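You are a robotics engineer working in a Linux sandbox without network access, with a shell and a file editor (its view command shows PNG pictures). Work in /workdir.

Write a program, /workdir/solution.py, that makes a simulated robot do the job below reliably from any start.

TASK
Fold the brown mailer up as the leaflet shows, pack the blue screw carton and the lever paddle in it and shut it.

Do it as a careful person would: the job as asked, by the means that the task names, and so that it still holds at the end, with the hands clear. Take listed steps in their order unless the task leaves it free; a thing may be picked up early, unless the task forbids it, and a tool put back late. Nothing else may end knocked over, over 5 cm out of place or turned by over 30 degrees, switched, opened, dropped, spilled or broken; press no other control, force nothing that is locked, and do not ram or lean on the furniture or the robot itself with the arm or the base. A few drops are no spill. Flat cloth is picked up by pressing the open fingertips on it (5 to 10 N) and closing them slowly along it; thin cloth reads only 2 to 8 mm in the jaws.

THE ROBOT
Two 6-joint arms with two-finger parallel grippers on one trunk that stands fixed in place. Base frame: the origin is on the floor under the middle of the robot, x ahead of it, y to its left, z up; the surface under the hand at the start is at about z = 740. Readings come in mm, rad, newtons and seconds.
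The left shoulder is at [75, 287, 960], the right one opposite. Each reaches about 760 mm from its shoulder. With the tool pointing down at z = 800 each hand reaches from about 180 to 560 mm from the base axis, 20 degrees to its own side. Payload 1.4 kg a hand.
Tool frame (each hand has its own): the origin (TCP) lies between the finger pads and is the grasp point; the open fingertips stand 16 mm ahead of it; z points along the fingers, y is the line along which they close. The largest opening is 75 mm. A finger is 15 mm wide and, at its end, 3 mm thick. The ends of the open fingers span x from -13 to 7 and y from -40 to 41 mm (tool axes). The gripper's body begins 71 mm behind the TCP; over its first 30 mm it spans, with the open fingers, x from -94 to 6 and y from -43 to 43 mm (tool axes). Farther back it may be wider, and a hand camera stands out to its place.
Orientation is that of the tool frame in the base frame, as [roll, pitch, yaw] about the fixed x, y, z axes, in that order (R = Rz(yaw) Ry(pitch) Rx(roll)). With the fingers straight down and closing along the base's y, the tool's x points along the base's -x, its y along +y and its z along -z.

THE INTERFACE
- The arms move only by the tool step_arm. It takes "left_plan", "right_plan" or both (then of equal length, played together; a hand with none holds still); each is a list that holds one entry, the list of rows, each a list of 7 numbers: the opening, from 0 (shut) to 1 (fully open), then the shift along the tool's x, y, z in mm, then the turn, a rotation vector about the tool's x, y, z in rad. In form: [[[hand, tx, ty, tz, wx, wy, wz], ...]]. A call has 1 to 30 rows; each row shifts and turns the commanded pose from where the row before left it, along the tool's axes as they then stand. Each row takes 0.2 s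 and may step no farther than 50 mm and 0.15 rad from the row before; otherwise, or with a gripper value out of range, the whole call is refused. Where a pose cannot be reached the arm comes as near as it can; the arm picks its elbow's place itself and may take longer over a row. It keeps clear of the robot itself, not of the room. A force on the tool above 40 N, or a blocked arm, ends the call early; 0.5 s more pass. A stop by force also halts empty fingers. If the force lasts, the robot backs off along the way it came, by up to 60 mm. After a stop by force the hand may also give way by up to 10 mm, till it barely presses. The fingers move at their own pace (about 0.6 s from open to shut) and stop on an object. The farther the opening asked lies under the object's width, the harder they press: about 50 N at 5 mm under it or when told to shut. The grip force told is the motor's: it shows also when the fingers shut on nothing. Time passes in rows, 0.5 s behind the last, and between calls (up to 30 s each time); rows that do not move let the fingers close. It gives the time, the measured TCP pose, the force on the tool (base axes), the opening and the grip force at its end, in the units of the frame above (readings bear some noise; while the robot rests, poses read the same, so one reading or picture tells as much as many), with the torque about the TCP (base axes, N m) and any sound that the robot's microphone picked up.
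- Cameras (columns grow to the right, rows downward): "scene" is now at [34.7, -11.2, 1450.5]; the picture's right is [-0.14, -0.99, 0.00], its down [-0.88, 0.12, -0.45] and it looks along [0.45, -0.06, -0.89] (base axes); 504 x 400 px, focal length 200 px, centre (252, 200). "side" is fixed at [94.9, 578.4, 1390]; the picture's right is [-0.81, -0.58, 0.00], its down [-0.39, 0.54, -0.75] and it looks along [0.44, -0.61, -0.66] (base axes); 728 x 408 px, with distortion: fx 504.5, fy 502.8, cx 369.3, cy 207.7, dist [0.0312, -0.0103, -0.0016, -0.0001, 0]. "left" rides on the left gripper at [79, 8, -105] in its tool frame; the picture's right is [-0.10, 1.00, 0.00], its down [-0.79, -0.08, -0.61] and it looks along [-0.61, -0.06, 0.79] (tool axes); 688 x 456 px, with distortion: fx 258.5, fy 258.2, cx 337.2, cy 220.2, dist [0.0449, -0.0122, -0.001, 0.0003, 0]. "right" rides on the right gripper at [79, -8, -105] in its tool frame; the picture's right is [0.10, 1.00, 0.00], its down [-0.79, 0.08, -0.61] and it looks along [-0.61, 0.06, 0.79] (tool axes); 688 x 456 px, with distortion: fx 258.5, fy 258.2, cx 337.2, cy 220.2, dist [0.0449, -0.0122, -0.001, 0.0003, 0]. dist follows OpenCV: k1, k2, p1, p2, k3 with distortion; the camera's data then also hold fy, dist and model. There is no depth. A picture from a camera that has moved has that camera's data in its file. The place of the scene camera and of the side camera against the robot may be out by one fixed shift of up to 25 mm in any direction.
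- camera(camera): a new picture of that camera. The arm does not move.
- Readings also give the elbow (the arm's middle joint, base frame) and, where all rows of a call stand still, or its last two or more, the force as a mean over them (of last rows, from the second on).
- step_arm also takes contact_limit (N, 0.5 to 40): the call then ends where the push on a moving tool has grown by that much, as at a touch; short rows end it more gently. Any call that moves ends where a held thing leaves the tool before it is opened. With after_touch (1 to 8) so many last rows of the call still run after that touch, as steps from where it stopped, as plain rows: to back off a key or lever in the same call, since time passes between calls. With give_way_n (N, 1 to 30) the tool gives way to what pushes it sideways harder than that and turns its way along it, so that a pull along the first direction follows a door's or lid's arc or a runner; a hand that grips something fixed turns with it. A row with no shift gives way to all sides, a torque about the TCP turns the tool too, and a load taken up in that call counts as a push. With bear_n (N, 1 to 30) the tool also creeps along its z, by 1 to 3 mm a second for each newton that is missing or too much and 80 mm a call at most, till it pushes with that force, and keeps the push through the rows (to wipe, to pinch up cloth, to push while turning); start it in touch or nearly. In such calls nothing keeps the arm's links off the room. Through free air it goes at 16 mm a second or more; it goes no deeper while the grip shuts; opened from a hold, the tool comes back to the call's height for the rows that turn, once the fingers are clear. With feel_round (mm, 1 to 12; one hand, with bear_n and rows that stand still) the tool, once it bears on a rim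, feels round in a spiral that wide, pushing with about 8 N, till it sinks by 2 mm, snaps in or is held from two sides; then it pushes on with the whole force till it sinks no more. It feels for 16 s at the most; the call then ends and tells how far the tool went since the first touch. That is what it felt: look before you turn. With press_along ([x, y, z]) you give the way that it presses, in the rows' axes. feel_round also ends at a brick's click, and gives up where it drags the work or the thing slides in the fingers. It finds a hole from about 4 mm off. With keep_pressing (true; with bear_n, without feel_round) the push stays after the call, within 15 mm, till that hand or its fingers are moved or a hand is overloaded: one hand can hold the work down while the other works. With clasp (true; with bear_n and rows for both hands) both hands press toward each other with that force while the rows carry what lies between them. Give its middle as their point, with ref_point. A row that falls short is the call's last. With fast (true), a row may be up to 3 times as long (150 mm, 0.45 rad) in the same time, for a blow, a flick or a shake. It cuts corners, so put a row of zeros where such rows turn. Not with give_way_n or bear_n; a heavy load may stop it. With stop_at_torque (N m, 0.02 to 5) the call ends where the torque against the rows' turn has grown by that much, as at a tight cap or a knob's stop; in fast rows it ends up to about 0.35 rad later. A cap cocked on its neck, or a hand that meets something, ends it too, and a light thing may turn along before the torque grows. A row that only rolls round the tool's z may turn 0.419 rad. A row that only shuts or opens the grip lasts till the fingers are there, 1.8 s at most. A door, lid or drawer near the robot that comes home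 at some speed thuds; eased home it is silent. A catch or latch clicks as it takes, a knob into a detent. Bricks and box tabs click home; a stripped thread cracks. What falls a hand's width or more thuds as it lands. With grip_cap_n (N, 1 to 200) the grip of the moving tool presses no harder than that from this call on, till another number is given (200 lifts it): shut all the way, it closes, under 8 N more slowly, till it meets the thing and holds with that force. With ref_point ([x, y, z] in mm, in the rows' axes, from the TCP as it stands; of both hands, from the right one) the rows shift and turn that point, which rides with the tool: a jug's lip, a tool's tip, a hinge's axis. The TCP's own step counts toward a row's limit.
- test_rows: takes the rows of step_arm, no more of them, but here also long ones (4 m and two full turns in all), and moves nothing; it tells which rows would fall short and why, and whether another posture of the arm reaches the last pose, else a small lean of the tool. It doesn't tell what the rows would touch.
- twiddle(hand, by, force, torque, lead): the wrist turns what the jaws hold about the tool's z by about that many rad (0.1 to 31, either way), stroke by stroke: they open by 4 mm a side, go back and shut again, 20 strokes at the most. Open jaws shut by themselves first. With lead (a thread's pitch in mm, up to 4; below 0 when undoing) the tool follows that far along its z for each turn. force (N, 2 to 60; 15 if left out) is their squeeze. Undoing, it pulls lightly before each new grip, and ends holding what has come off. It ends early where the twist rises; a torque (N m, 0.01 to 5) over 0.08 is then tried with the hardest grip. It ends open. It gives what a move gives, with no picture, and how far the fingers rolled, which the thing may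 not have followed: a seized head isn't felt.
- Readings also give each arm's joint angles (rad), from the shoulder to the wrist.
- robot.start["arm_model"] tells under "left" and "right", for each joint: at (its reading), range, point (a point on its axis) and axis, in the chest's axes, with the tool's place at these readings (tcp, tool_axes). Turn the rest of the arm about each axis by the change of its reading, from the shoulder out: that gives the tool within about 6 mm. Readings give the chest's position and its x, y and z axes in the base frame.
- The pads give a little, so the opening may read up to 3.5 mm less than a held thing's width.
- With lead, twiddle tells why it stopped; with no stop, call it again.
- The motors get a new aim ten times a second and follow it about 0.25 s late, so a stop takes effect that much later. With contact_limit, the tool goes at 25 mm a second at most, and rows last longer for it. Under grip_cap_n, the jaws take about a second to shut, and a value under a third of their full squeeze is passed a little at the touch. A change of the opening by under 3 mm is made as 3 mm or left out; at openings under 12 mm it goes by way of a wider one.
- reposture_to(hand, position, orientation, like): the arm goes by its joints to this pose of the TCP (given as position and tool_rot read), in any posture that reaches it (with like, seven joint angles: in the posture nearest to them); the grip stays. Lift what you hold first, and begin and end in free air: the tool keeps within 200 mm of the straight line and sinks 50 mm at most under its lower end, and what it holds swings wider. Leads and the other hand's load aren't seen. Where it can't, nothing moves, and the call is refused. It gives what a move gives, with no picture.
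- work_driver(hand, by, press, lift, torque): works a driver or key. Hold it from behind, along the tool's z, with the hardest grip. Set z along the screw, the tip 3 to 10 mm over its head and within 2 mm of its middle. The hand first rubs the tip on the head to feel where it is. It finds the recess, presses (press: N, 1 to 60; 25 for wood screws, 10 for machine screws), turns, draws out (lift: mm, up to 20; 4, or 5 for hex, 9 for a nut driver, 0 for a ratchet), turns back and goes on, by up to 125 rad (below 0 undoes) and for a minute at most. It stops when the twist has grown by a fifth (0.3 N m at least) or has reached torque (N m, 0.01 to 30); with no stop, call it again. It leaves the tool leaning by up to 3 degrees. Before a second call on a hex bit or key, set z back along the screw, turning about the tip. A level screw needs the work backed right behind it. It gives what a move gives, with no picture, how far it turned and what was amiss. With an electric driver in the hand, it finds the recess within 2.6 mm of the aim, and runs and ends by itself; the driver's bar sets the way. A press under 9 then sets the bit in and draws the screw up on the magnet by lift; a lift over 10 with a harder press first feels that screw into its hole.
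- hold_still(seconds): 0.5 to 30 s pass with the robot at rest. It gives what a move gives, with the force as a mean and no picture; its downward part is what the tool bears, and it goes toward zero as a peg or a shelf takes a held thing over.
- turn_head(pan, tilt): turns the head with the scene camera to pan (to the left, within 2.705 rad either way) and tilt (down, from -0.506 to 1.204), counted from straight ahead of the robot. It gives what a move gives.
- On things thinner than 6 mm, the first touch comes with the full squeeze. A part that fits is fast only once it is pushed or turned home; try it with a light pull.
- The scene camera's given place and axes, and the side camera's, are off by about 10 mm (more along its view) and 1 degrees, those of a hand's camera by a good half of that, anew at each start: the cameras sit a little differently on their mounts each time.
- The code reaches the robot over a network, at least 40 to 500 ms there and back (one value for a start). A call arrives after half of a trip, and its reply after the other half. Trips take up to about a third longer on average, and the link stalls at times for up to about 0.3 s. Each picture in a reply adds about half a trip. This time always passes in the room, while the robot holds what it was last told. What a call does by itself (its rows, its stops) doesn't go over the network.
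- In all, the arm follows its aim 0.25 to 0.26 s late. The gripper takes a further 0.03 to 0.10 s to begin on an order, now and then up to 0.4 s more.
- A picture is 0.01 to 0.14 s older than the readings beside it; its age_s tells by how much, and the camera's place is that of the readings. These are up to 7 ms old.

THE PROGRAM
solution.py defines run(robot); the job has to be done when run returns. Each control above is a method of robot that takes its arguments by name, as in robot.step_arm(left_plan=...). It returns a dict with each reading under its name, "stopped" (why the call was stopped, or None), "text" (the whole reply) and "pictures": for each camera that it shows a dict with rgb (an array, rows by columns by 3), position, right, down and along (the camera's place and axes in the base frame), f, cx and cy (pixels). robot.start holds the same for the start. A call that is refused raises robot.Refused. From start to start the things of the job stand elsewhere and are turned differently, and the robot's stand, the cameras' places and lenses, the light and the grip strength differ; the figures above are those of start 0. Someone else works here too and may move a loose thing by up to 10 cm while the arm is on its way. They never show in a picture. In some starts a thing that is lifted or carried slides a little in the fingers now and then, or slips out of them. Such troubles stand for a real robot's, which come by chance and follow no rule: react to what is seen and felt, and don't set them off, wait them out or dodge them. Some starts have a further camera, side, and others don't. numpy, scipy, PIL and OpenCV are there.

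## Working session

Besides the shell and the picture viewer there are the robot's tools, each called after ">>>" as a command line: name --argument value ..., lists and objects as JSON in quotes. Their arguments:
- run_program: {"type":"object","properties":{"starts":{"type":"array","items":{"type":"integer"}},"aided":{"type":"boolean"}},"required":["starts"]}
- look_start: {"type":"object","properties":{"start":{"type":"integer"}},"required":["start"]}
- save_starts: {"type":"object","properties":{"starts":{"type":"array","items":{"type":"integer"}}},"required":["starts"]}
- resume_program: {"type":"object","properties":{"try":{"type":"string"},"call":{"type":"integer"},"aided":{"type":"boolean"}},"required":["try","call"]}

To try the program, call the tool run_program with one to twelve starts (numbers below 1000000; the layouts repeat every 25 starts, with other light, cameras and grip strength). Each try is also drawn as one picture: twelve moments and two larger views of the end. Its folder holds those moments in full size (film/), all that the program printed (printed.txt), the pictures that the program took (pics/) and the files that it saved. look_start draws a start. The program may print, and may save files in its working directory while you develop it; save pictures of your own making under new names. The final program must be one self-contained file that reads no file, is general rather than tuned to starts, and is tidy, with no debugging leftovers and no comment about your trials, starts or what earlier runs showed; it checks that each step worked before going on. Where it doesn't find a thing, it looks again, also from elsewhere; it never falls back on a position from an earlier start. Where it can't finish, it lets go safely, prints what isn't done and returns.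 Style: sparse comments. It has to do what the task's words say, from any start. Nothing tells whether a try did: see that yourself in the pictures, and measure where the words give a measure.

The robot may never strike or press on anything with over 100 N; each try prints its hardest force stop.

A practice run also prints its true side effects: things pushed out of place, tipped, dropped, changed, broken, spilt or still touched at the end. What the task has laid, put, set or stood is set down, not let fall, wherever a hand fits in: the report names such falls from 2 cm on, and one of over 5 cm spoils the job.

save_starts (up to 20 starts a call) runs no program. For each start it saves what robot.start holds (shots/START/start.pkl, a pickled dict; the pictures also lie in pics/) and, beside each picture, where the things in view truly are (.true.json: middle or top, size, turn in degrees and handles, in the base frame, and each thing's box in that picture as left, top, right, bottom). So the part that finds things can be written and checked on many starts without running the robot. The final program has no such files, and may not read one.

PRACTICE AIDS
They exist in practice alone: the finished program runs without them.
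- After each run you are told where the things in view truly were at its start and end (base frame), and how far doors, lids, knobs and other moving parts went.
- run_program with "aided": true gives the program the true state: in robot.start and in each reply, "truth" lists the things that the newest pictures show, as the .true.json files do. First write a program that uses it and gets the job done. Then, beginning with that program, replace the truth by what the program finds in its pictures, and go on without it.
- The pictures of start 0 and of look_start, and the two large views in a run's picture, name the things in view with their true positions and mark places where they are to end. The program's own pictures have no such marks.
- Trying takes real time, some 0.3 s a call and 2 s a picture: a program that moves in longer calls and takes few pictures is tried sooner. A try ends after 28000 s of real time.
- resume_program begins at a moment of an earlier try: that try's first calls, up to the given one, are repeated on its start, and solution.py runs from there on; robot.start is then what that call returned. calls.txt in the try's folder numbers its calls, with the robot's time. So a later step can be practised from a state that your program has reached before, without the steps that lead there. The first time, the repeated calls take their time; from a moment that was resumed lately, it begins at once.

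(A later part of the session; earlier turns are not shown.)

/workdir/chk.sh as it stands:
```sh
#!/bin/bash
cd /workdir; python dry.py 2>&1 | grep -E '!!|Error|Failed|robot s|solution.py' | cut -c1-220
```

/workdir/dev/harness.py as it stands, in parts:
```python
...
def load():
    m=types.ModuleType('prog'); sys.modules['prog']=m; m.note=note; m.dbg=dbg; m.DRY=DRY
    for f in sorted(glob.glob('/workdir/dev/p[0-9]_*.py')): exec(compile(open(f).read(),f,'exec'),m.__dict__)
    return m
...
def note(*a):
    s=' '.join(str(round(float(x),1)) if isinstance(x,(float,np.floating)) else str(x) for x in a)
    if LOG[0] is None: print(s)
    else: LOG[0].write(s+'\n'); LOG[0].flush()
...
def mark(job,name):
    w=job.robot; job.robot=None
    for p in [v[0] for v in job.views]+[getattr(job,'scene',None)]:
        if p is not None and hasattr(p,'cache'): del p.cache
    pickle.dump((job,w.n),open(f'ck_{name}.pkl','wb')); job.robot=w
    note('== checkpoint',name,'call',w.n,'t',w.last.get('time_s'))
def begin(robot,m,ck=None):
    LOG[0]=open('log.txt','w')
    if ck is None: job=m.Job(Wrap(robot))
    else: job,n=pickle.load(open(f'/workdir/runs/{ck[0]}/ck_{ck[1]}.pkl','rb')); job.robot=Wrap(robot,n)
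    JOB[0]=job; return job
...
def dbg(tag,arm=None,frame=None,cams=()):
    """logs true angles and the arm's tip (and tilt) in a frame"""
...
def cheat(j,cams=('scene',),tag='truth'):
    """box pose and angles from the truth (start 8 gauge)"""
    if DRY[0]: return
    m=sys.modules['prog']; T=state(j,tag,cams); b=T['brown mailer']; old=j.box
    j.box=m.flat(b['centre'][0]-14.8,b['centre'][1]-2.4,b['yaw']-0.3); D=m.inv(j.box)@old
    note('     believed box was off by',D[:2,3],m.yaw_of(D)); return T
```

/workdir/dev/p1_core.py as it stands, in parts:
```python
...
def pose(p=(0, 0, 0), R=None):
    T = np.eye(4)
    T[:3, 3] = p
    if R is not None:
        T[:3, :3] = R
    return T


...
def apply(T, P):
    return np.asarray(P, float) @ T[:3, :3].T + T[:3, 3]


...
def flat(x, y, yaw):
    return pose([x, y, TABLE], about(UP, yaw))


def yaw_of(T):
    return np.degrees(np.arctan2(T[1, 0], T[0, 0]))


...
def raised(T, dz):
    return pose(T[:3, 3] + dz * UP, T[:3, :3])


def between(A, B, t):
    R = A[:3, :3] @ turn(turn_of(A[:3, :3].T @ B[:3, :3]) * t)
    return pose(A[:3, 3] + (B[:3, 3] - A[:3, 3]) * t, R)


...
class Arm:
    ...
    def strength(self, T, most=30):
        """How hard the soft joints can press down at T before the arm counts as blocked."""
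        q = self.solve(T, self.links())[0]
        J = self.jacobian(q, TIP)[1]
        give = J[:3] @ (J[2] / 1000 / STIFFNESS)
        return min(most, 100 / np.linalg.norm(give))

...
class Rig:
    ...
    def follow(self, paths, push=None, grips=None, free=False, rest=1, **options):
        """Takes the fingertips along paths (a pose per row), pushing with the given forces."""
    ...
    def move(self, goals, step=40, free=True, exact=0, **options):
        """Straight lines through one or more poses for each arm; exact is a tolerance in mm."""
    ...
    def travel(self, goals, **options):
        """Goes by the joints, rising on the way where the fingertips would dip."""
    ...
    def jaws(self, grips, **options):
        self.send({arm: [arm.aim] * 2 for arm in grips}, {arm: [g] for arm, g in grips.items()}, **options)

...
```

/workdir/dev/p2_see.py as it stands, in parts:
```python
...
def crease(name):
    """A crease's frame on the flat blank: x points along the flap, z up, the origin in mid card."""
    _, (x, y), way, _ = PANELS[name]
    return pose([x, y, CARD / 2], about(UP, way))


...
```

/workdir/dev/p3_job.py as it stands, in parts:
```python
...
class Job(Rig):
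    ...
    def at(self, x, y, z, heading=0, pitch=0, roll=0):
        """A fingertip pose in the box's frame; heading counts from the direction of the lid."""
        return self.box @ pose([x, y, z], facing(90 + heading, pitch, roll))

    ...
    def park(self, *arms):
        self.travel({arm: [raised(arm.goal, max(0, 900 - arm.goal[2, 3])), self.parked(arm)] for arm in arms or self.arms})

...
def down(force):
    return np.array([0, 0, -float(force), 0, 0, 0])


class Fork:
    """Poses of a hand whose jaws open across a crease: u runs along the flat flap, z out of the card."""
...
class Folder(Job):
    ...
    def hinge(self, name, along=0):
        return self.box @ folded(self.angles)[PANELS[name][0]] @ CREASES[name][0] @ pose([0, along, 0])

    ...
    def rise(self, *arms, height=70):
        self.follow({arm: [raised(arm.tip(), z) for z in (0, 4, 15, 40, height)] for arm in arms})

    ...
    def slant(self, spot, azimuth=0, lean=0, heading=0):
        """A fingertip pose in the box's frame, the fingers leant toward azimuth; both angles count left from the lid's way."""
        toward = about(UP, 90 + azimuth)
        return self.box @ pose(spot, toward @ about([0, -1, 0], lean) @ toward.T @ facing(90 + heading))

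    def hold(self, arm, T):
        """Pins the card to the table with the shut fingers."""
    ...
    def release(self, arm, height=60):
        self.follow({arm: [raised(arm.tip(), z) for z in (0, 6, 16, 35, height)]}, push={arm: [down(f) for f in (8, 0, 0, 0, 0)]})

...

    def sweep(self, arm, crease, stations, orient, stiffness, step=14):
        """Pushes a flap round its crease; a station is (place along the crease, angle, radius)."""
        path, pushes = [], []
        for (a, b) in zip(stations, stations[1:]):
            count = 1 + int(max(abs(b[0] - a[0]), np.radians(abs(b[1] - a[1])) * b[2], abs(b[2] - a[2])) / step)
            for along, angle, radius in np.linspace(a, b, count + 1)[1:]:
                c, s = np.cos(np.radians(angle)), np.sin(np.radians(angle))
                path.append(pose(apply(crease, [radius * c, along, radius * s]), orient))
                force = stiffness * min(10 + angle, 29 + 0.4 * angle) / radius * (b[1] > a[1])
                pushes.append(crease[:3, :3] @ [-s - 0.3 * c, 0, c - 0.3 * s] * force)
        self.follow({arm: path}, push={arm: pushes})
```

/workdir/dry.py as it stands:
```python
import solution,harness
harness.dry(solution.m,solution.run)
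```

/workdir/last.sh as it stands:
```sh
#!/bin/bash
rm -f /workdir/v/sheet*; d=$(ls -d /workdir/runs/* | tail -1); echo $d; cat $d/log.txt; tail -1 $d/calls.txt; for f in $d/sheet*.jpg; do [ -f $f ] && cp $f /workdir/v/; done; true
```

View /workdir/start0/pics/000_scene.png

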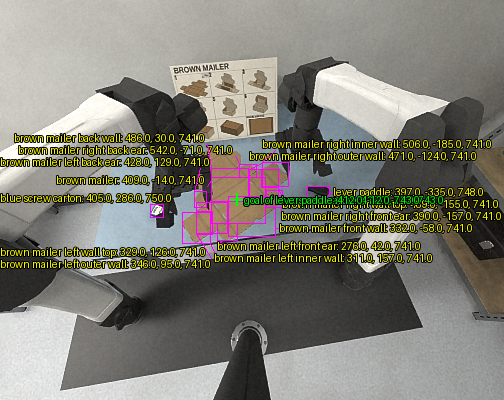

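View /workdir/v/sheet0.jpg

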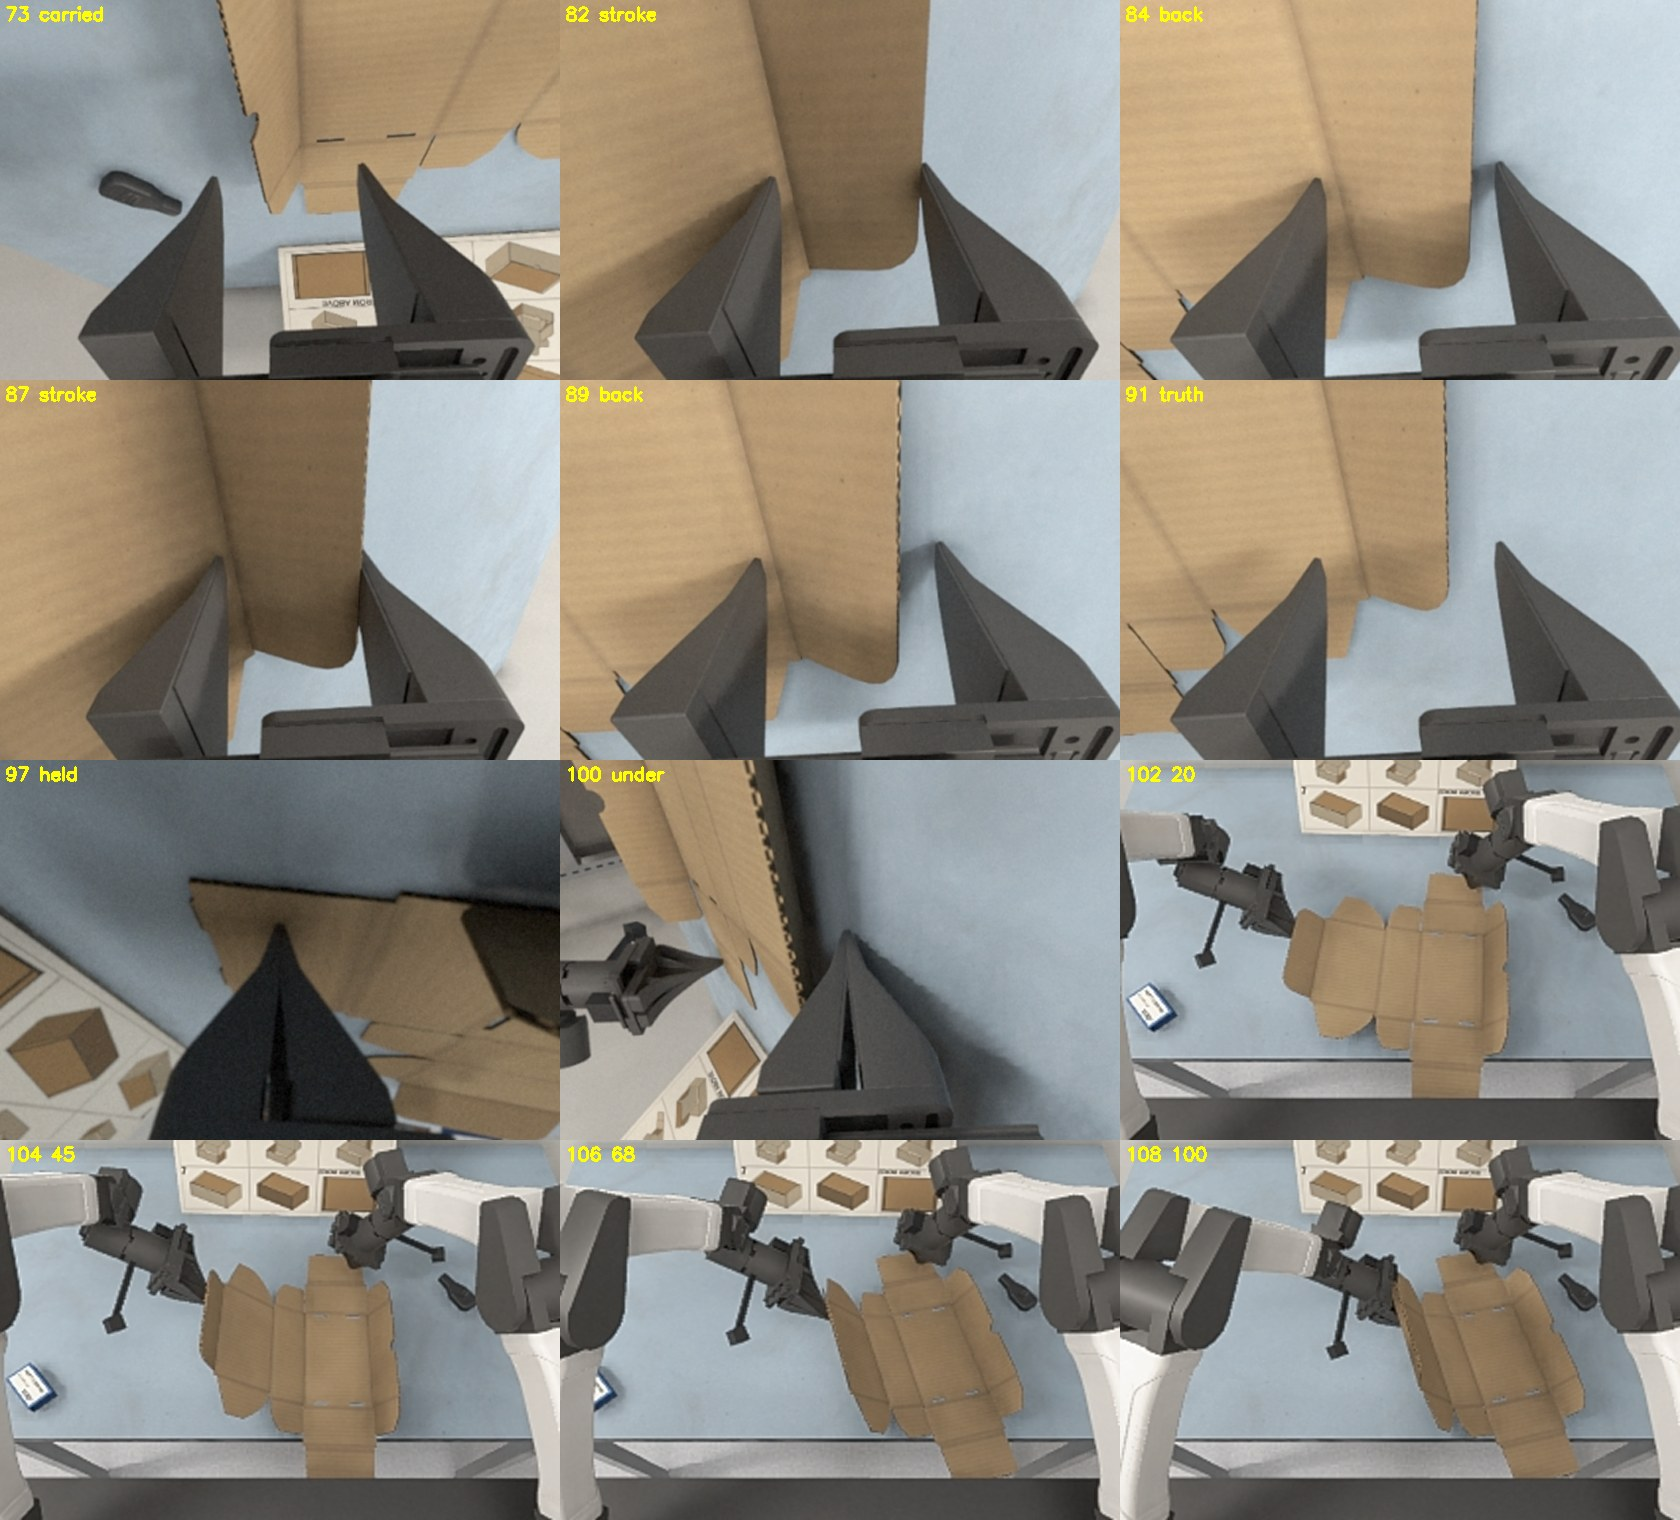

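```bash
cd /workdir
cat > solution.py <<'E'
import sys; sys.path.insert(0,'/workdir/dev')
from harness import *
m=load(); globals().update({k:v for k,v in m.__dict__.items() if k[0]!='_'})
@guard
def run(robot):
    j=begin(robot,m,('038_start8','tuck')); L,R=j.left,j.right
    H=lambda lean:j.slant([-10,-20,4],0,lean,-90)
    j.hold(R,H(24)); dbg('held',R,None,('scene',))
    T=j.slant([-10,305,6],180,55,-90); O=T[:3,:3]; B=j.hinge('back'); K=3
    j.move({L:[raised(L.goal,0),raised(T,40),T]},step=15,free=False,grips={L:[0]})
    j.move({L:j.slant([-10,270,5],180,55,-90)},step=8,free=False); dbg('under',L,B)
    S=[(10,a,r) for a,r in ((1,213),(8,205),(20,196),(32,188),(48,178),(66,165),(76,110),(82,60),(100,52),(120,50),(138,50),(155,50),(172,50))]
    for a,b in ((0,5),(4,6),(5,7),(6,9)):
        j.sweep(L,B,S[a:b],O,K); dbg(str(S[b-1][1]),L,B,('scene',))
    mark(j,'up')
    p=R.tip()[:3,3]; path=[pose(p,H(l)[:3,:3]) for l in (30,36,42,46)]
    note('strength',R.strength(path[-1]))
    j.follow({R:path},push={R:down(R.strength(path[-1]))}); dbg('leant',R,None,('scene',))
    O=j.slant([0,0,0],180,40,-90)[:3,:3]
    j.sweep(L,B,S[8:11],O,K); dbg('138',L,B,('scene',))
    mark(j,'138')
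    P=R.tip(); j.follow({R:[P@pose([0,0,-d]) for d in (0,8,30,60,100,140,170)]},push={R:[down(f) for f in (8,0,0,0,0,0,0)]}); dbg('gone',L,B,('scene',))
    j.sweep(L,B,S[10:],O,5,step=8); dbg('flat',L,B,('scene',))
    j.sweep(L,B,[S[-1],(10,70,55)],O,K); dbg('rel',L,B,('scene','right'))
E
./chk.sh
```

```text
 robot s 33.6
```

>>> resume_program --try "038_start8" --call 91 --aided true

```text
start 8: the program ran to its end; ended at 203 s after 27 calls; force stops 0; side effects: none; picture: runs/039_start8/film.png
truly, at the start (base frame, mm): brown mailer middle [426.0, -13.0, 741.0], turned -79.0 degrees; blue screw carton middle [332.0, 430.0, 750.0], turned -137.0 degrees; brown mailer inside top [430.0, -12.0, 743.0], turned -79.0 degrees; lever paddle middle [528.0, -310.0, 748.0], turned -148.0 degrees; brown mailer left inner wall middle [388.0, 180.0, 741.0], turned to 0.0 degrees (shut 90.0, open 0.0); brown mailer right front ear middle [361.0, -143.0, 741.0], turned to -0.0 degrees (shut 90.0, open 0.0); brown mailer left wall top middle [395.0, 146.0, 741.0], turned to 0.0 degrees (shut 90.0, open 0.0); brown mailer left outer wall middle [402.0, 111.0, 741.0], turned to -0.0 degrees (shut 90.0, open 0.0); brown mailer front wall middle [339.0, -30.0, 741.0], turned to 0.0 degrees (shut 90.0, open 0.0); brown mailer left front ear middle [318.0, 83.0, 741.0], turned to -0.0 degrees (shut 90.0, open 0.0); brown mailer right outer wall middle [450.0, -137.0, 741.0], turned to -0.0 degrees (shut 90.0, open 0.0); brown mailer right wall top middle [456.0, -172.0, 741.0], turned to 0.0 degrees (shut 90.0, open 0.0); brown mailer left back ear middle [490.0, 116.0, 741.0], turned to 0.0 degrees (shut 90.0, open 0.0); brown mailer right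 inner wall middle [463.0, -207.0, 741.0], turned to 0.0 degrees (shut 90.0, open 0.0); brown mailer right back ear middle [534.0, -109.0, 741.0], turned to 0.0 degrees (shut 90.0, open 0.0); brown mailer back wall middle [513.0, 4.0, 741.0], turned to -0.0 degrees (shut 90.0, open 0.0)
truly, at the end (base frame, mm): brown mailer middle [389.0, -106.0, 742.0], turned -5.0 degrees; blue screw carton middle [332.0, 430.0, 750.0], turned -137.0 degrees; brown mailer inside top [389.0, -102.0, 743.0], turned -5.0 degrees; lever paddle middle [528.0, -310.0, 748.0], turned -148.0 degrees; brown mailer back wall middle [394.0, -43.0, 774.0], turned to 78.4 degrees (shut 90.0, open 0.0); brown mailer lid middle [395.0, -25.0, 859.0], turned to -0.1 degrees (shut 90.0, open 0.0); brown mailer front wall middle [383.0, -183.0, 766.0], turned to 48.5 degrees (shut 90.0, open 0.0); brown mailer left lid wing middle [290.0, -18.0, 859.0], turned to 1.3 degrees (shut 90.0, open 0.0); brown mailer left back ear middle [279.0, -34.0, 772.0], turned to -0.7 degrees (shut 90.0, open 0.0); brown mailer right lid wing middle [501.0, -34.0, 859.0], turned to 0.1 degrees (shut 90.0, open 0.0); brown mailer right back ear middle [509.0, -52.0, 772.0], turned to -0.7 degrees (shut 90.0, open 0.0); brown mailer tuck flap middle [396.0, -22.0, 940.0], turned to 27.5 degrees (shut 90.0, open 0.0); brown mailer left front ear middle [268.0, -174.0, 765.0], turned to 0.0 degrees (shut 90.0, open 0.0); brown mailer right front ear middle [498.0, -192.0, 765.0], turned to 0.0 degrees (shut 90.0, open 0.0); brown mailer left outer wall middle [263.0, -96.0, 742.0], turned to -0.0 degrees (shut 90.0, open 0.0); brown mailer right outer wall middle [515.0, -116.0, 742.0], turned to 0.0 degrees (shut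 90.0, open 0.0)
truly, parts that move: brown mailer left inner wall turns from 90 (shut) to 0 (open) degrees: 0 at the start, 0 to 0.1 on the way, 0.1 at the end; brown mailer right front ear turns from 90 (shut) to 0 (open) degrees: -0 at the start, -0 to -0 on the way, 0 at the end; brown mailer left wall top turns from 90 (shut) to 0 (open) degrees: 0 at the start, 0 to 0.3 on the way, 0.3 at the end; brown mailer left outer wall turns from 90 (shut) to 0 (open) degrees: -0 at the start, -0 to 2 on the way, -0 at the end; brown mailer front wall turns from 90 (shut) to 0 (open) degrees: 0 at the start, 0 to 90.8 on the way, 48.5 at the end; brown mailer left front ear turns from 90 (shut) to 0 (open) degrees: -0 at the start, -0 to -0 on the way, 0 at the end; brown mailer right outer wall turns from 90 (shut) to 0 (open) degrees: -0 at the start, -0 to 0.1 on the way, 0 at the end; brown mailer right wall top turns from 90 (shut) to 0 (open) degrees: 0 at the start, 0 to 0 on the way, 0 at the end
```

```bash
cd /workdir; ./last.sh
```

```text
/workdir/runs/039_start8
hold 28.9
#97 held | box [394.0, -72.0, 741.0] -5.0 0 | front=62 tuck flap=30
     tip [-17.2 -23.   -6.6] goal [-16.1 -23.3  -5.6] rot err [-0.1  0.2  0. ] F [ -0.9  -0.6 -31.7] open 0.0 grip 38.5
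#99 under | box [394.0, -72.0, 741.0] -5.0 0 | front=62 tuck flap=30
     tip [215.5  11.7   4.3] goal [213.5  10.    3.5] rot err [0.6 0.1 0.7] F [-8.5  8.5  5.6] open 0.0 grip 38.1
#101 48 | box [394.0, -72.0, 741.0] -5.0 0 | back=37 front=62 lid=13 tuck flap=34
     tip [122.9   8.8 131.3] goal [119.1  10.  132.3] rot err [ 0.2 -0.5  0.4] F [-9.8 19.1  1.9] open 0.0 grip 38.3
#103 66 | box [394.0, -72.0, 741.0] -5.0 0 | back=58 front=62 lid=13 tuck flap=31
     tip [ 69.1  11.5 159.4] goal [ 67.1  10.  150.7] rot err [1.1 0.5 0.6] F [-7.5 15.8 -2.5] open 0.0 grip 38.0
#105 76 | box [394.0, -72.0, 741.0] -5.0 0 | back=73 front=62 lid=7 tuck flap=30
     tip [ 27.3  10.6 106.2] goal [ 26.6  10.  106.7] rot err [ 0.8 -0.4  0.4] F [-4.4  4.5 -6. ] open 0.0 grip 37.6
#107 100 | box [394.0, -72.0, 741.0] -5.0 0 | back=101 front=62 tuck flap=30
     tip [-7.3 10.5 45.9] goal [-9.  10.  51.2] rot err [ 0.4 -1.   0.4] F [ -8.1 -10.1  -5.8] open 0.0 grip 38.1
== checkpoint up call 107 t 187.9
strength 25.3
#109 leant | box [394.0, -72.0, 741.0] -5.0 0 | back=101 front=37 tuck flap=30
     tip [-16.1 -32.3  -7. ] goal [-17.2 -24.2  -7.2] rot err [-1.2  0.3 -1.4] F [  3.8   4.3 -37.7] open 0.0 grip 37.9
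#111 138 | box [394.0, -72.0, 741.0] -5.0 0 | back=137 front=37 Lbe=-4 Rbe=-4 tuck flap=31
     tip [-33.2   3.3  33. ] goal [-37.2  10.   33.5] rot err [-0.6 -0.3  0.6] F [-9.  -6.2 -8.5] open 0.0 grip 37.9
== checkpoint 138 call 111 t 193.0
#113 gone | box [391.0, -85.0, 741.0] -6.0 0 | back=134 front=48 tuck flap=28
     tip [-38.7   4.6  30.1] goal [-37.2  10.   33.5] rot err [-0.8 -0.6  0.6] F [-5.4 -5.4 -6.9] open 0.0 grip 38.4
#115 flat | box [392.0, -94.0, 741.0] -6.0 0 | back=141 front=48 Lbe=-8 Rbe=-8 tuck flap=28
     tip [-48.4   4.   22.3] goal [-49.5  10.    7. ] rot err [0.4 0.4 0.7] F [ -6.5  -6.9 -20.7] open 0.0 grip 37.9
#118 rel | box [389.0, -106.0, 742.0] -5.0 0 | back=78 front=48 tuck flap=28
     tip [20.1 10.2 49.7] goal [18.8 10.  51.7] rot err [-0.  -0.  -0.1] F [ 4.9 12.7  6.5] open 0.0 grip 37.3
== checkpoint end call 118 t 202.1
real s 81.0 {'step_arm': array([16., 69., 41.]), 'camera': array([11., 12.,  0.])}
118 203.1 s camera
```

View /workdir/v/sheet0.jpg

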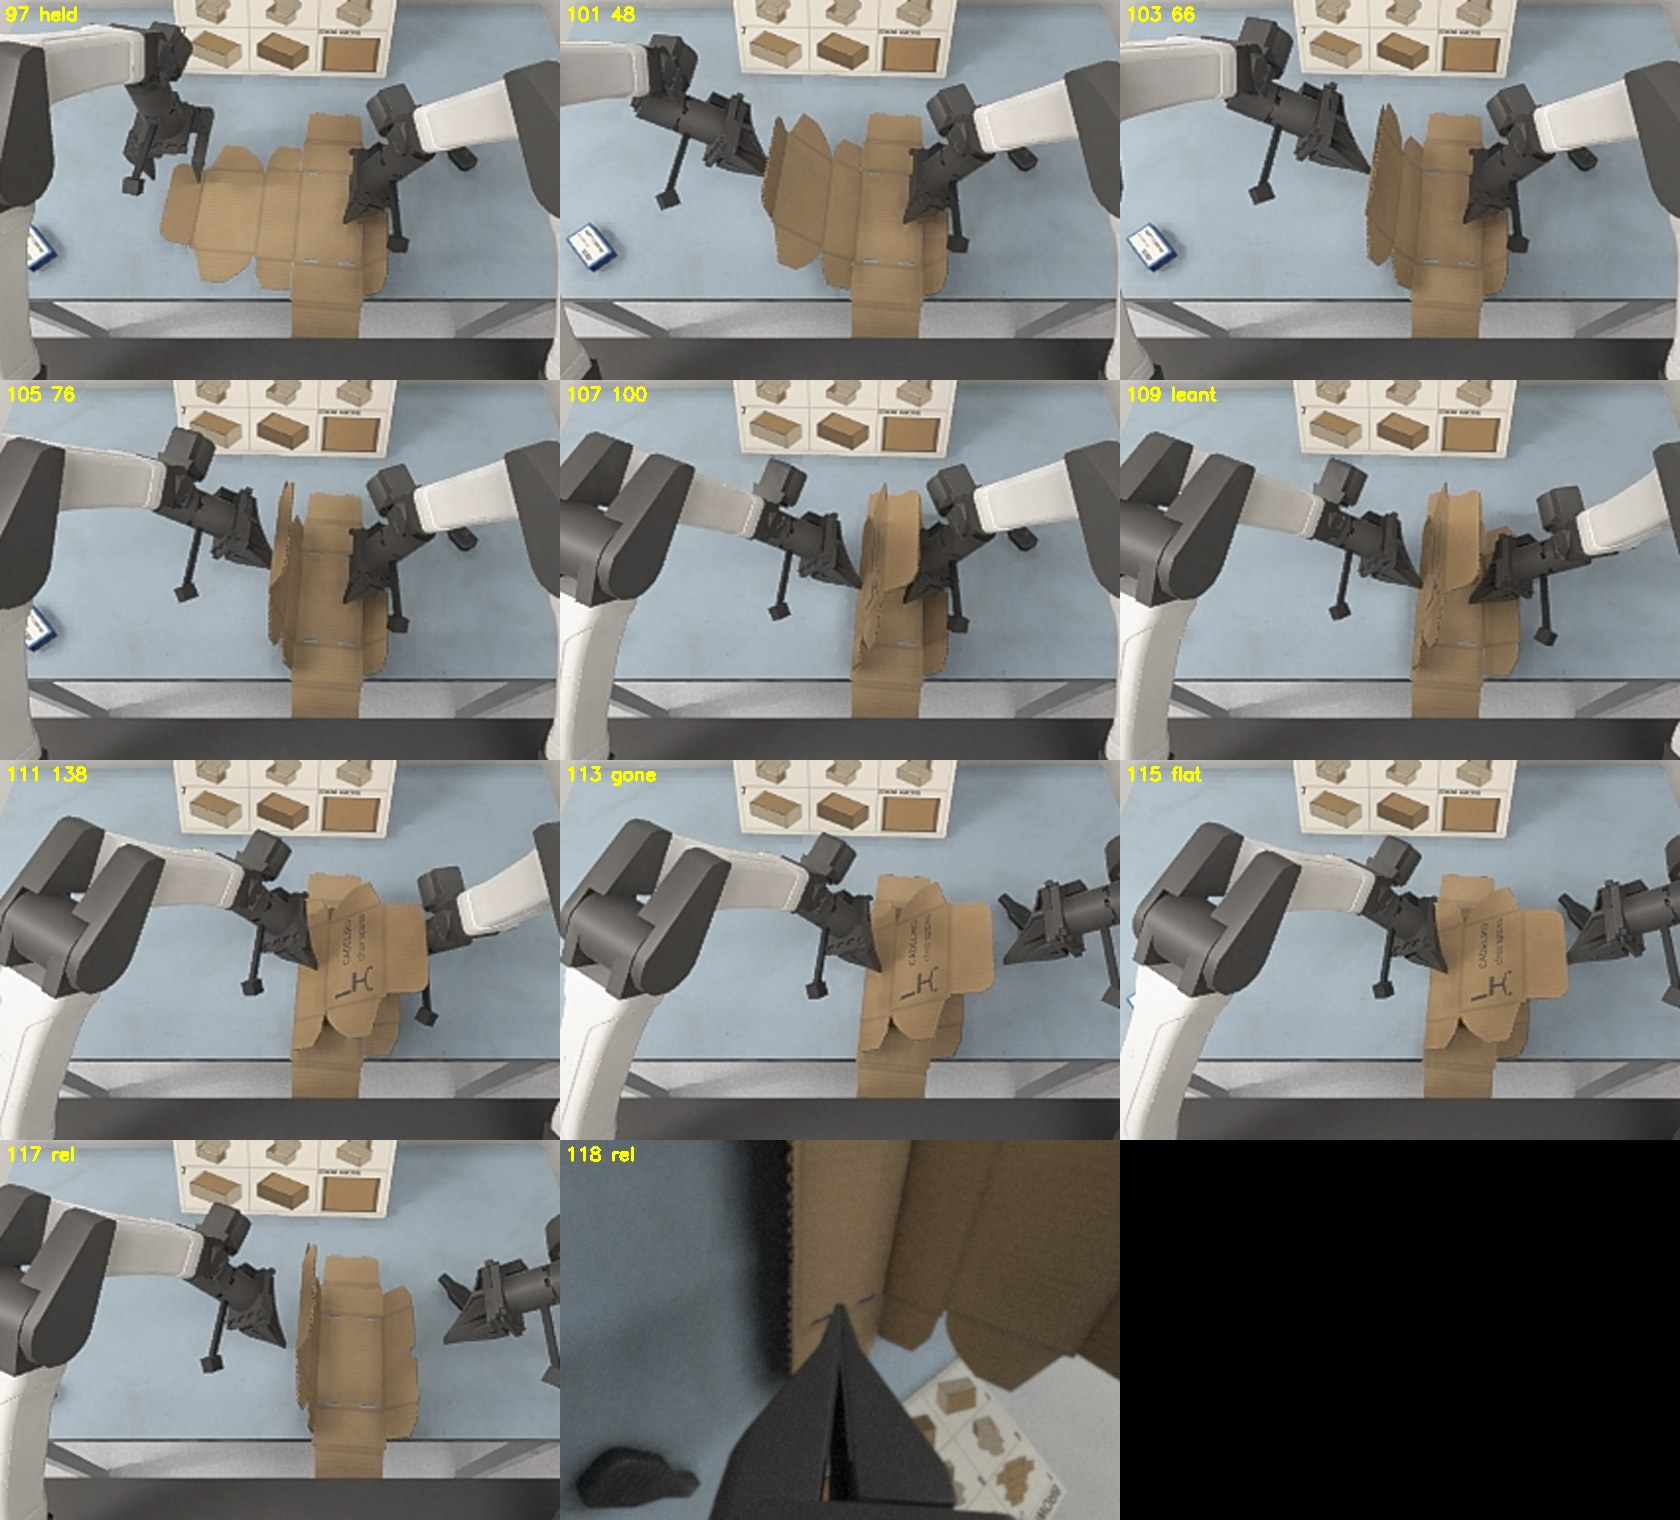

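```bash
cd /workdir
cat > solution.py <<'E'
import sys; sys.path.insert(0,'/workdir/dev')
from harness import *
m=load(); globals().update({k:v for k,v in m.__dict__.items() if k[0]!='_'})
@guard
def run(robot):
    j=begin(robot,m,('039_start8','up')); L,R=j.left,j.right
    B=j.hinge('back'); K=4
    O=j.slant([0,0,0],180,48,-90)[:3,:3]
    S=[(10,a,r) for a,r in ((100,52),(125,55),(140,55),(155,55),(170,55))]
    for a,b in ((0,2),(1,3),(2,4),(3,5)):
        j.sweep(L,B,S[a:b],O,K+a*0.5,step=8); dbg(str(S[b-1][1]),L,B,('scene',))
    for f in (18,26):
        j.follow({L:[L.tip()]*2},push={L:f*(B[:3,:3]@[-0.2,0,-1])}); dbg(f'press{f}',L,B,('scene',))
    dbg('',R,None,('left','right'))
    j.sweep(L,B,[(10,150,55),(10,60,55)],O,K); dbg('rel',L,B,('scene','right'))
E
./chk.sh
```

```text
 robot s 11.0
```

>>> resume_program --try "039_start8" --call 107 --aided true

```text
start 8: the program ran to its end; ended at 206 s after 17 calls; force stops 0; side effects: spares is still touched; picture: runs/040_start8/film.png
truly, at the start (base frame, mm): brown mailer middle [426.0, -13.0, 741.0], turned -79.0 degrees; blue screw carton middle [332.0, 430.0, 750.0], turned -137.0 degrees; brown mailer inside top [430.0, -12.0, 743.0], turned -79.0 degrees; lever paddle middle [528.0, -310.0, 748.0], turned -148.0 degrees; brown mailer left inner wall middle [388.0, 180.0, 741.0], turned to 0.0 degrees (shut 90.0, open 0.0); brown mailer right front ear middle [361.0, -143.0, 741.0], turned to -0.0 degrees (shut 90.0, open 0.0); brown mailer left wall top middle [395.0, 146.0, 741.0], turned to 0.0 degrees (shut 90.0, open 0.0); brown mailer left outer wall middle [402.0, 111.0, 741.0], turned to -0.0 degrees (shut 90.0, open 0.0); brown mailer front wall middle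 [339.0, -30.0, 741.0], turned to 0.0 degrees (shut 90.0, open 0.0); brown mailer left front ear middle [318.0, 83.0, 741.0], turned to -0.0 degrees (shut 90.0, open 0.0); brown mailer right outer wall middle [450.0, -137.0, 741.0], turned to -0.0 degrees (shut 90.0, open 0.0); brown mailer right wall top middle [456.0, -172.0, 741.0], turned to 0.0 degrees (shut 90.0, open 0.0); brown mailer left back ear middle [490.0, 116.0, 741.0], turned to 0.0 degrees (shut 90.0, open 0.0); brown mailer right inner wall middle [463.0, -207.0, 741.0], turned to 0.0 degrees (shut 90.0, open 0.0); brown mailer right back ear middle [534.0, -109.0, 741.0], turned to 0.0 degrees (shut 90.0, open 0.0); brown mailer back wall middle [513.0, 4.0, 741.0], turned to -0.0 degrees (shut 90.0, open 0.0)
truly, at the end (base frame, mm): brown mailer middle [394.0, -72.0, 741.0], turned -5.0 degrees; blue screw carton middle [332.0, 430.0, 750.0], turned -137.0 degrees; brown mailer inside top [395.0, -68.0, 743.0], turned -5.0 degrees; lever paddle middle [528.0, -310.0, 748.0], turned -148.0 degrees; brown mailer back wall middle [399.0, -14.0, 774.0], turned to 86.6 degrees (shut 90.0, open 0.0); brown mailer front wall middle [388.0, -143.0, 770.0], turned to 62.3 degrees (shut 90.0, open 0.0); brown mailer lid middle [402.0, 16.0, 854.0], turned to -27.6 degrees (shut 90.0, open 0.0); brown mailer left back ear middle [290.0, 10.0, 772.0], turned to -34.0 degrees (shut 90.0, open 0.0); brown mailer left lid wing middle [296.0, 25.0, 854.0], turned to 1.3 degrees (shut 90.0, open 0.0); brown mailer left front ear middle [273.0, -133.0, 769.0], turned to 0.0 degrees (shut 90.0, open 0.0); brown mailer left outer wall middle [269.0, -61.0, 741.0], turned to 0.0 degrees (shut 90.0, open 0.0);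 brown mailer right back ear middle [511.0, -10.0, 772.0], turned to -34.0 degrees (shut 90.0, open 0.0); brown mailer right lid wing middle [508.0, 7.0, 854.0], turned to 0.1 degrees (shut 90.0, open 0.0); brown mailer right front ear middle [502.0, -153.0, 769.0], turned to 0.0 degrees (shut 90.0, open 0.0); brown mailer tuck flap middle [405.0, 49.0, 929.0], turned to 22.0 degrees (shut 90.0, open 0.0); brown mailer right outer wall middle [520.0, -83.0, 741.0], turned to 0.0 degrees (shut 90.0, open 0.0)
truly, parts that move: brown mailer left inner wall turns from 90 (shut) to 0 (open) degrees: 0 at the start, 0 to 0 on the way, 0 at the end; brown mailer right front ear turns from 90 (shut) to 0 (open) degrees: -0 at the start, -0 to -0 on the way, 0 at the end; brown mailer left wall top turns from 90 (shut) to 0 (open) degrees: 0 at the start, 0 to 0.3 on the way, 0.3 at the end; brown mailer left outer wall turns from 90 (shut) to 0 (open) degrees: -0 at the start, -0 to 0.5 on the way, 0 at the end; brown mailer front wall turns from 90 (shut) to 0 (open) degrees: 0 at the start, 0 to 62.3 on the way, 62.3 at the end; brown mailer left front ear turns from 90 (shut) to 0 (open) degrees: -0 at the start, -0 to -0 on the way, 0 at the end; brown mailer right outer wall turns from 90 (shut) to 0 (open) degrees: -0 at the start, -0 to -0 on the way, 0 at the end; brown mailer right wall top turns from 90 (shut) to 0 (open) degrees: 0 at the start, 0 to 0 on the way, 0 at the end
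```

```bash
cd /workdir; ./last.sh
```

```text
/workdir/runs/040_start8
#109 125 | box [394.0, -72.0, 741.0] -5.0 0 | back=122 front=62 lid=-13 tuck flap=21
     tip [-25.4   5.1  41.7] goal [-31.5  10.   45.1] rot err [-0.6 -0.7  0.8] F [-12.1 -12.3  -8.8] open 0.0 grip 38.2
#111 140 | box [394.0, -72.0, 741.0] -5.0 0 | back=135 front=62 lid=-28 tuck flap=11
     tip [-32.8   4.6  34.5] goal [-42.1  10.   35.4] rot err [ 0.5 -1.1  1.3] F [-12.1  -8.2 -12.7] open 0.0 grip 38.3
#113 155 | box [394.0, -72.0, 741.0] -5.0 0 | back=142 front=62 Lbe=-14 lid=-36 Rbe=-14 tuck flap=11
     tip [-36.5   5.7  29.1] goal [-49.8  10.   23.2] rot err [ 2.  -0.2  1.1] F [-13.   -5.5 -17.1] open 0.0 grip 38.1
#115 170 | box [394.0, -72.0, 741.0] -5.0 0 | back=147 front=62 Lbe=-28 lid=-44 Rbe=-28 tuck flap=11
     tip [-38.7   5.6  24.5] goal [-54.2  10.    9.6] rot err [3.  0.4 1.3] F [-14.3  -8.1 -23.3] open 0.0 grip 38.5
#117 press18 | box [394.0, -72.0, 741.0] -5.0 0 | back=148 front=62 Lbe=-31 lid=-44 Rbe=-31 tuck flap=11
     tip [-37.6   5.2  23.4] goal [-38.7   5.6  24.5] rot err [ 0.  -0.1  0.2] F [ -4.2   1.3 -20.6] open 0.0 grip 38.4
#119 press26 | box [394.0, -72.0, 741.0] -5.0 0 | back=153 front=62 Lbe=-49 lid=-51 Rbe=-49 tuck flap=14
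     tip [-37.5   8.8  18. ] goal [-37.6   5.2  23.4] rot err [ 0.2 -0.7 -0.2] F [ -4.4  -1.6 -26.9] open 0.0 grip 38.2
#121  | box [394.0, -72.0, 741.0] -5.0 0 | back=159 front=62 Lbe=-69 lid=-60 Rbe=-69 tuck flap=22
     tip [-17.2 -24.1  -7.4] goal [-16.1 -23.3  -5.6] rot err [ 0.   0.1 -0. ] F [  1.    0.8 -31.4] open 0.0 grip 38.0
#124 rel | box [394.0, -72.0, 741.0] -5.0 0 | back=87 front=62 Lbe=-34 lid=-28 Rbe=-34 tuck flap=22
     tip [29.2 11.9 44.4] goal [27.5 10.  47.6] rot err [ 0.3 -0.2 -0. ] F [ 1.7 -0.1 -2.9] open 0.0 grip 38.1
== checkpoint end call 124 t 204.7
real s 42.2 {'step_arm': array([ 7., 30., 16.]), 'camera': array([10., 12.,  0.])}
124 205.6 s camera
```

View /workdir/v/sheet0.jpg

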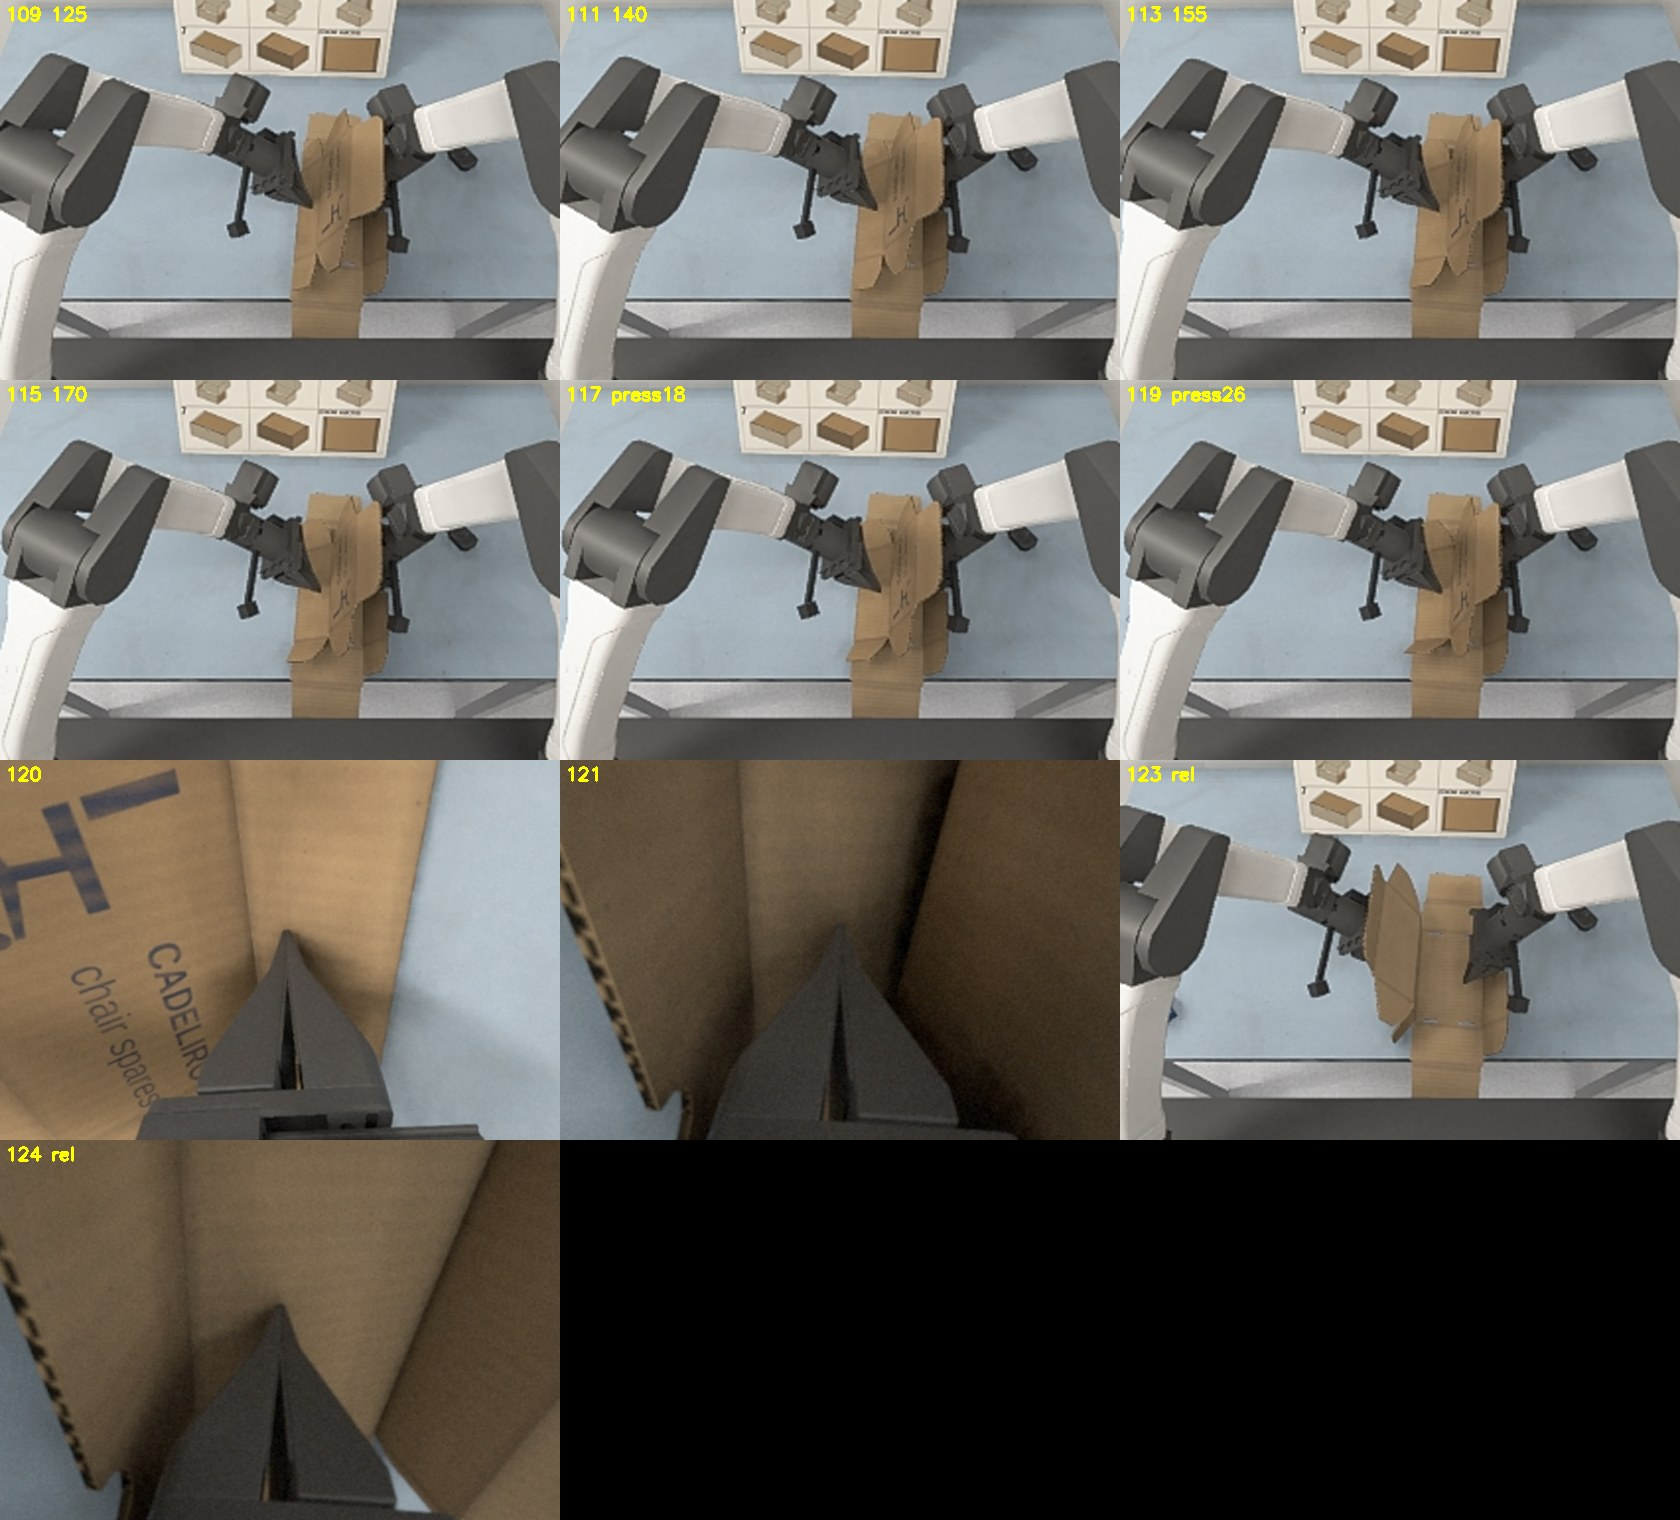

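```bash
cd /workdir
python - <<'E'
import re
s=open('dev/p3_job.py').read()
i=s.index('    def sweep(')
s=s[:i]+'''    def sweep(self, arm, crease, stations, orient, stiffness, step=14, rest=1):
        """Pushes a flap round its crease; a station is (place along the crease, angle, radius).

        orient is the hand's orientation, or one for each station.
        """
        turns = [pose(R=R) for R in np.broadcast_to(orient, (len(stations), 3, 3))]
        path, pushes = [], []
        for a, b, A, B in zip(stations, stations[1:], turns, turns[1:]):
            length = max(abs(b[0] - a[0]), np.radians(abs(b[1] - a[1])) * b[2], abs(b[2] - a[2]))
            count = 1 + int(max(length / step, gap(A, B)[1] / 0.12))
            rub = 0.3 * np.clip((b[2] - a[2]) / 10, -1, 1)
            for t in np.arange(1, count + 1) / count:
                along, angle, radius = np.add(a, t * np.subtract(b, a))
                c, s = np.cos(np.radians(angle)), np.sin(np.radians(angle))
                path.append(pose(apply(crease, [radius * c, along, radius * s]), between(A, B, t)[:3, :3]))
                force = stiffness * np.clip(10 + angle, 0, 29 + 0.4 * angle) / radius * (b[1] > a[1])
                pushes.append(crease[:3, :3] @ [-s + rub * c, 0, c + rub * s] * force)
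        self.follow({arm: path}, push={arm: pushes}, rest=rest)

    def polar(self, arm, crease):
        x, _, z = apply(inv(crease), arm.tip()[:3, 3])
        return np.degrees(np.arctan2(z, x)) % 360, np.hypot(x, z)

    def flatten(self, arm, crease, goal=163):
        """Bears down on a wall that leans over the floor, so that it springs back no further than upright."""
        for share in (0.7, 1, 1, 1, 1):
            angle = np.radians(self.polar(arm, crease)[0])
            way = crease[:3, :3] @ [-np.sin(angle), 0, np.cos(angle)]
            self.follow({arm: [arm.tip()]}, push={arm: share * arm.strength(arm.tip(), 26) * way}, rest=2)
            dbg(f'flatten {np.round(self.polar(arm, crease))}', arm, crease)
            if self.polar(arm, crease)[0] > goal:
                break
'''
open('dev/p3_job.py','w').write(s)
E
cat > solution.py <<'E'
import sys; sys.path.insert(0,'/workdir/dev')
from harness import *
m=load(); globals().update({k:v for k,v in m.__dict__.items() if k[0]!='_'})
@guard
def run(robot):
    j=begin(robot,m,('040_start8','end')); L,R=j.left,j.right
    j.release(R,90)
    j.move({L:[j.slant([-10,200,50],180,48,-90),j.slant([-10,220,230],180,20,-90)]},step=35)
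    T=j.slant([-30,-125,40],0,50,-90); O=T[:3,:3]
    j.travel({R:[raised(T,70)],L:j.at(20,22,250,-90,12)})
    j.hold(L,j.at(20,22,4,-90,12)); dbg('held',L,None,('scene',))
    j.move({R:T},step=20)
    B=j.hinge('front')
    j.sweep(R,B,[(-30,30,75),(-30,50,56),(-30,100,56)],O,3.5); dbg('100',R,B,('scene',))
    j.sweep(R,B,[(-30,100,56),(-30,150,56)],[O,j.slant([0,0,0],0,40,-90)[:3,:3]],4.5); dbg('150',R,B,('scene',))
    j.flatten(R,B); dbg('flat',R,B,('scene','right'))
    j.sweep(R,B,[(-30,160,56),(-30,75,58),(-30,60,90)],j.slant([0,0,0],0,40,-90)[:3,:3],0); dbg('rel',R,B,('scene',))
    j.release(L,90); j.park(R)
    fork=Fork(L,j.hinge('front',-28),pitch=25)
    G=fork(-25,30,0,50)
    j.travel({L:raised(G,60)},grips={L:[0.67]}); j.move({L:G},step=20,exact=2); j.jaws({L:0},grip_cap_n=30); j.jaws({L:0}); dbg('pinched',L,None,('left',))
    grip=inv(j.box)@G; goal=flat(380,0,-90)
    j.follow({L:[raised(between(j.box,goal,k/18)@grip,3) for k in range(19)]+[goal@grip]},rest=2)
    B=L.tip()@inv(grip); j.box=flat(B[0,3],B[1,3],yaw_of(B))
    j.jaws({L:0.6},grip_cap_n=200); j.rise(L,height=80); cheat(j,('scene','left'))
    mark(j,'P2')
E
./chk.sh
```

```text
  File "/workdir/solution.py", line 10, in run
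    raise Failed(f"the {self.name} hand cannot reach {np.round(T[:3, 3])}")
prog.Failed: the left hand cannot reach [401. -54. 990.]
 robot s 5.0
```

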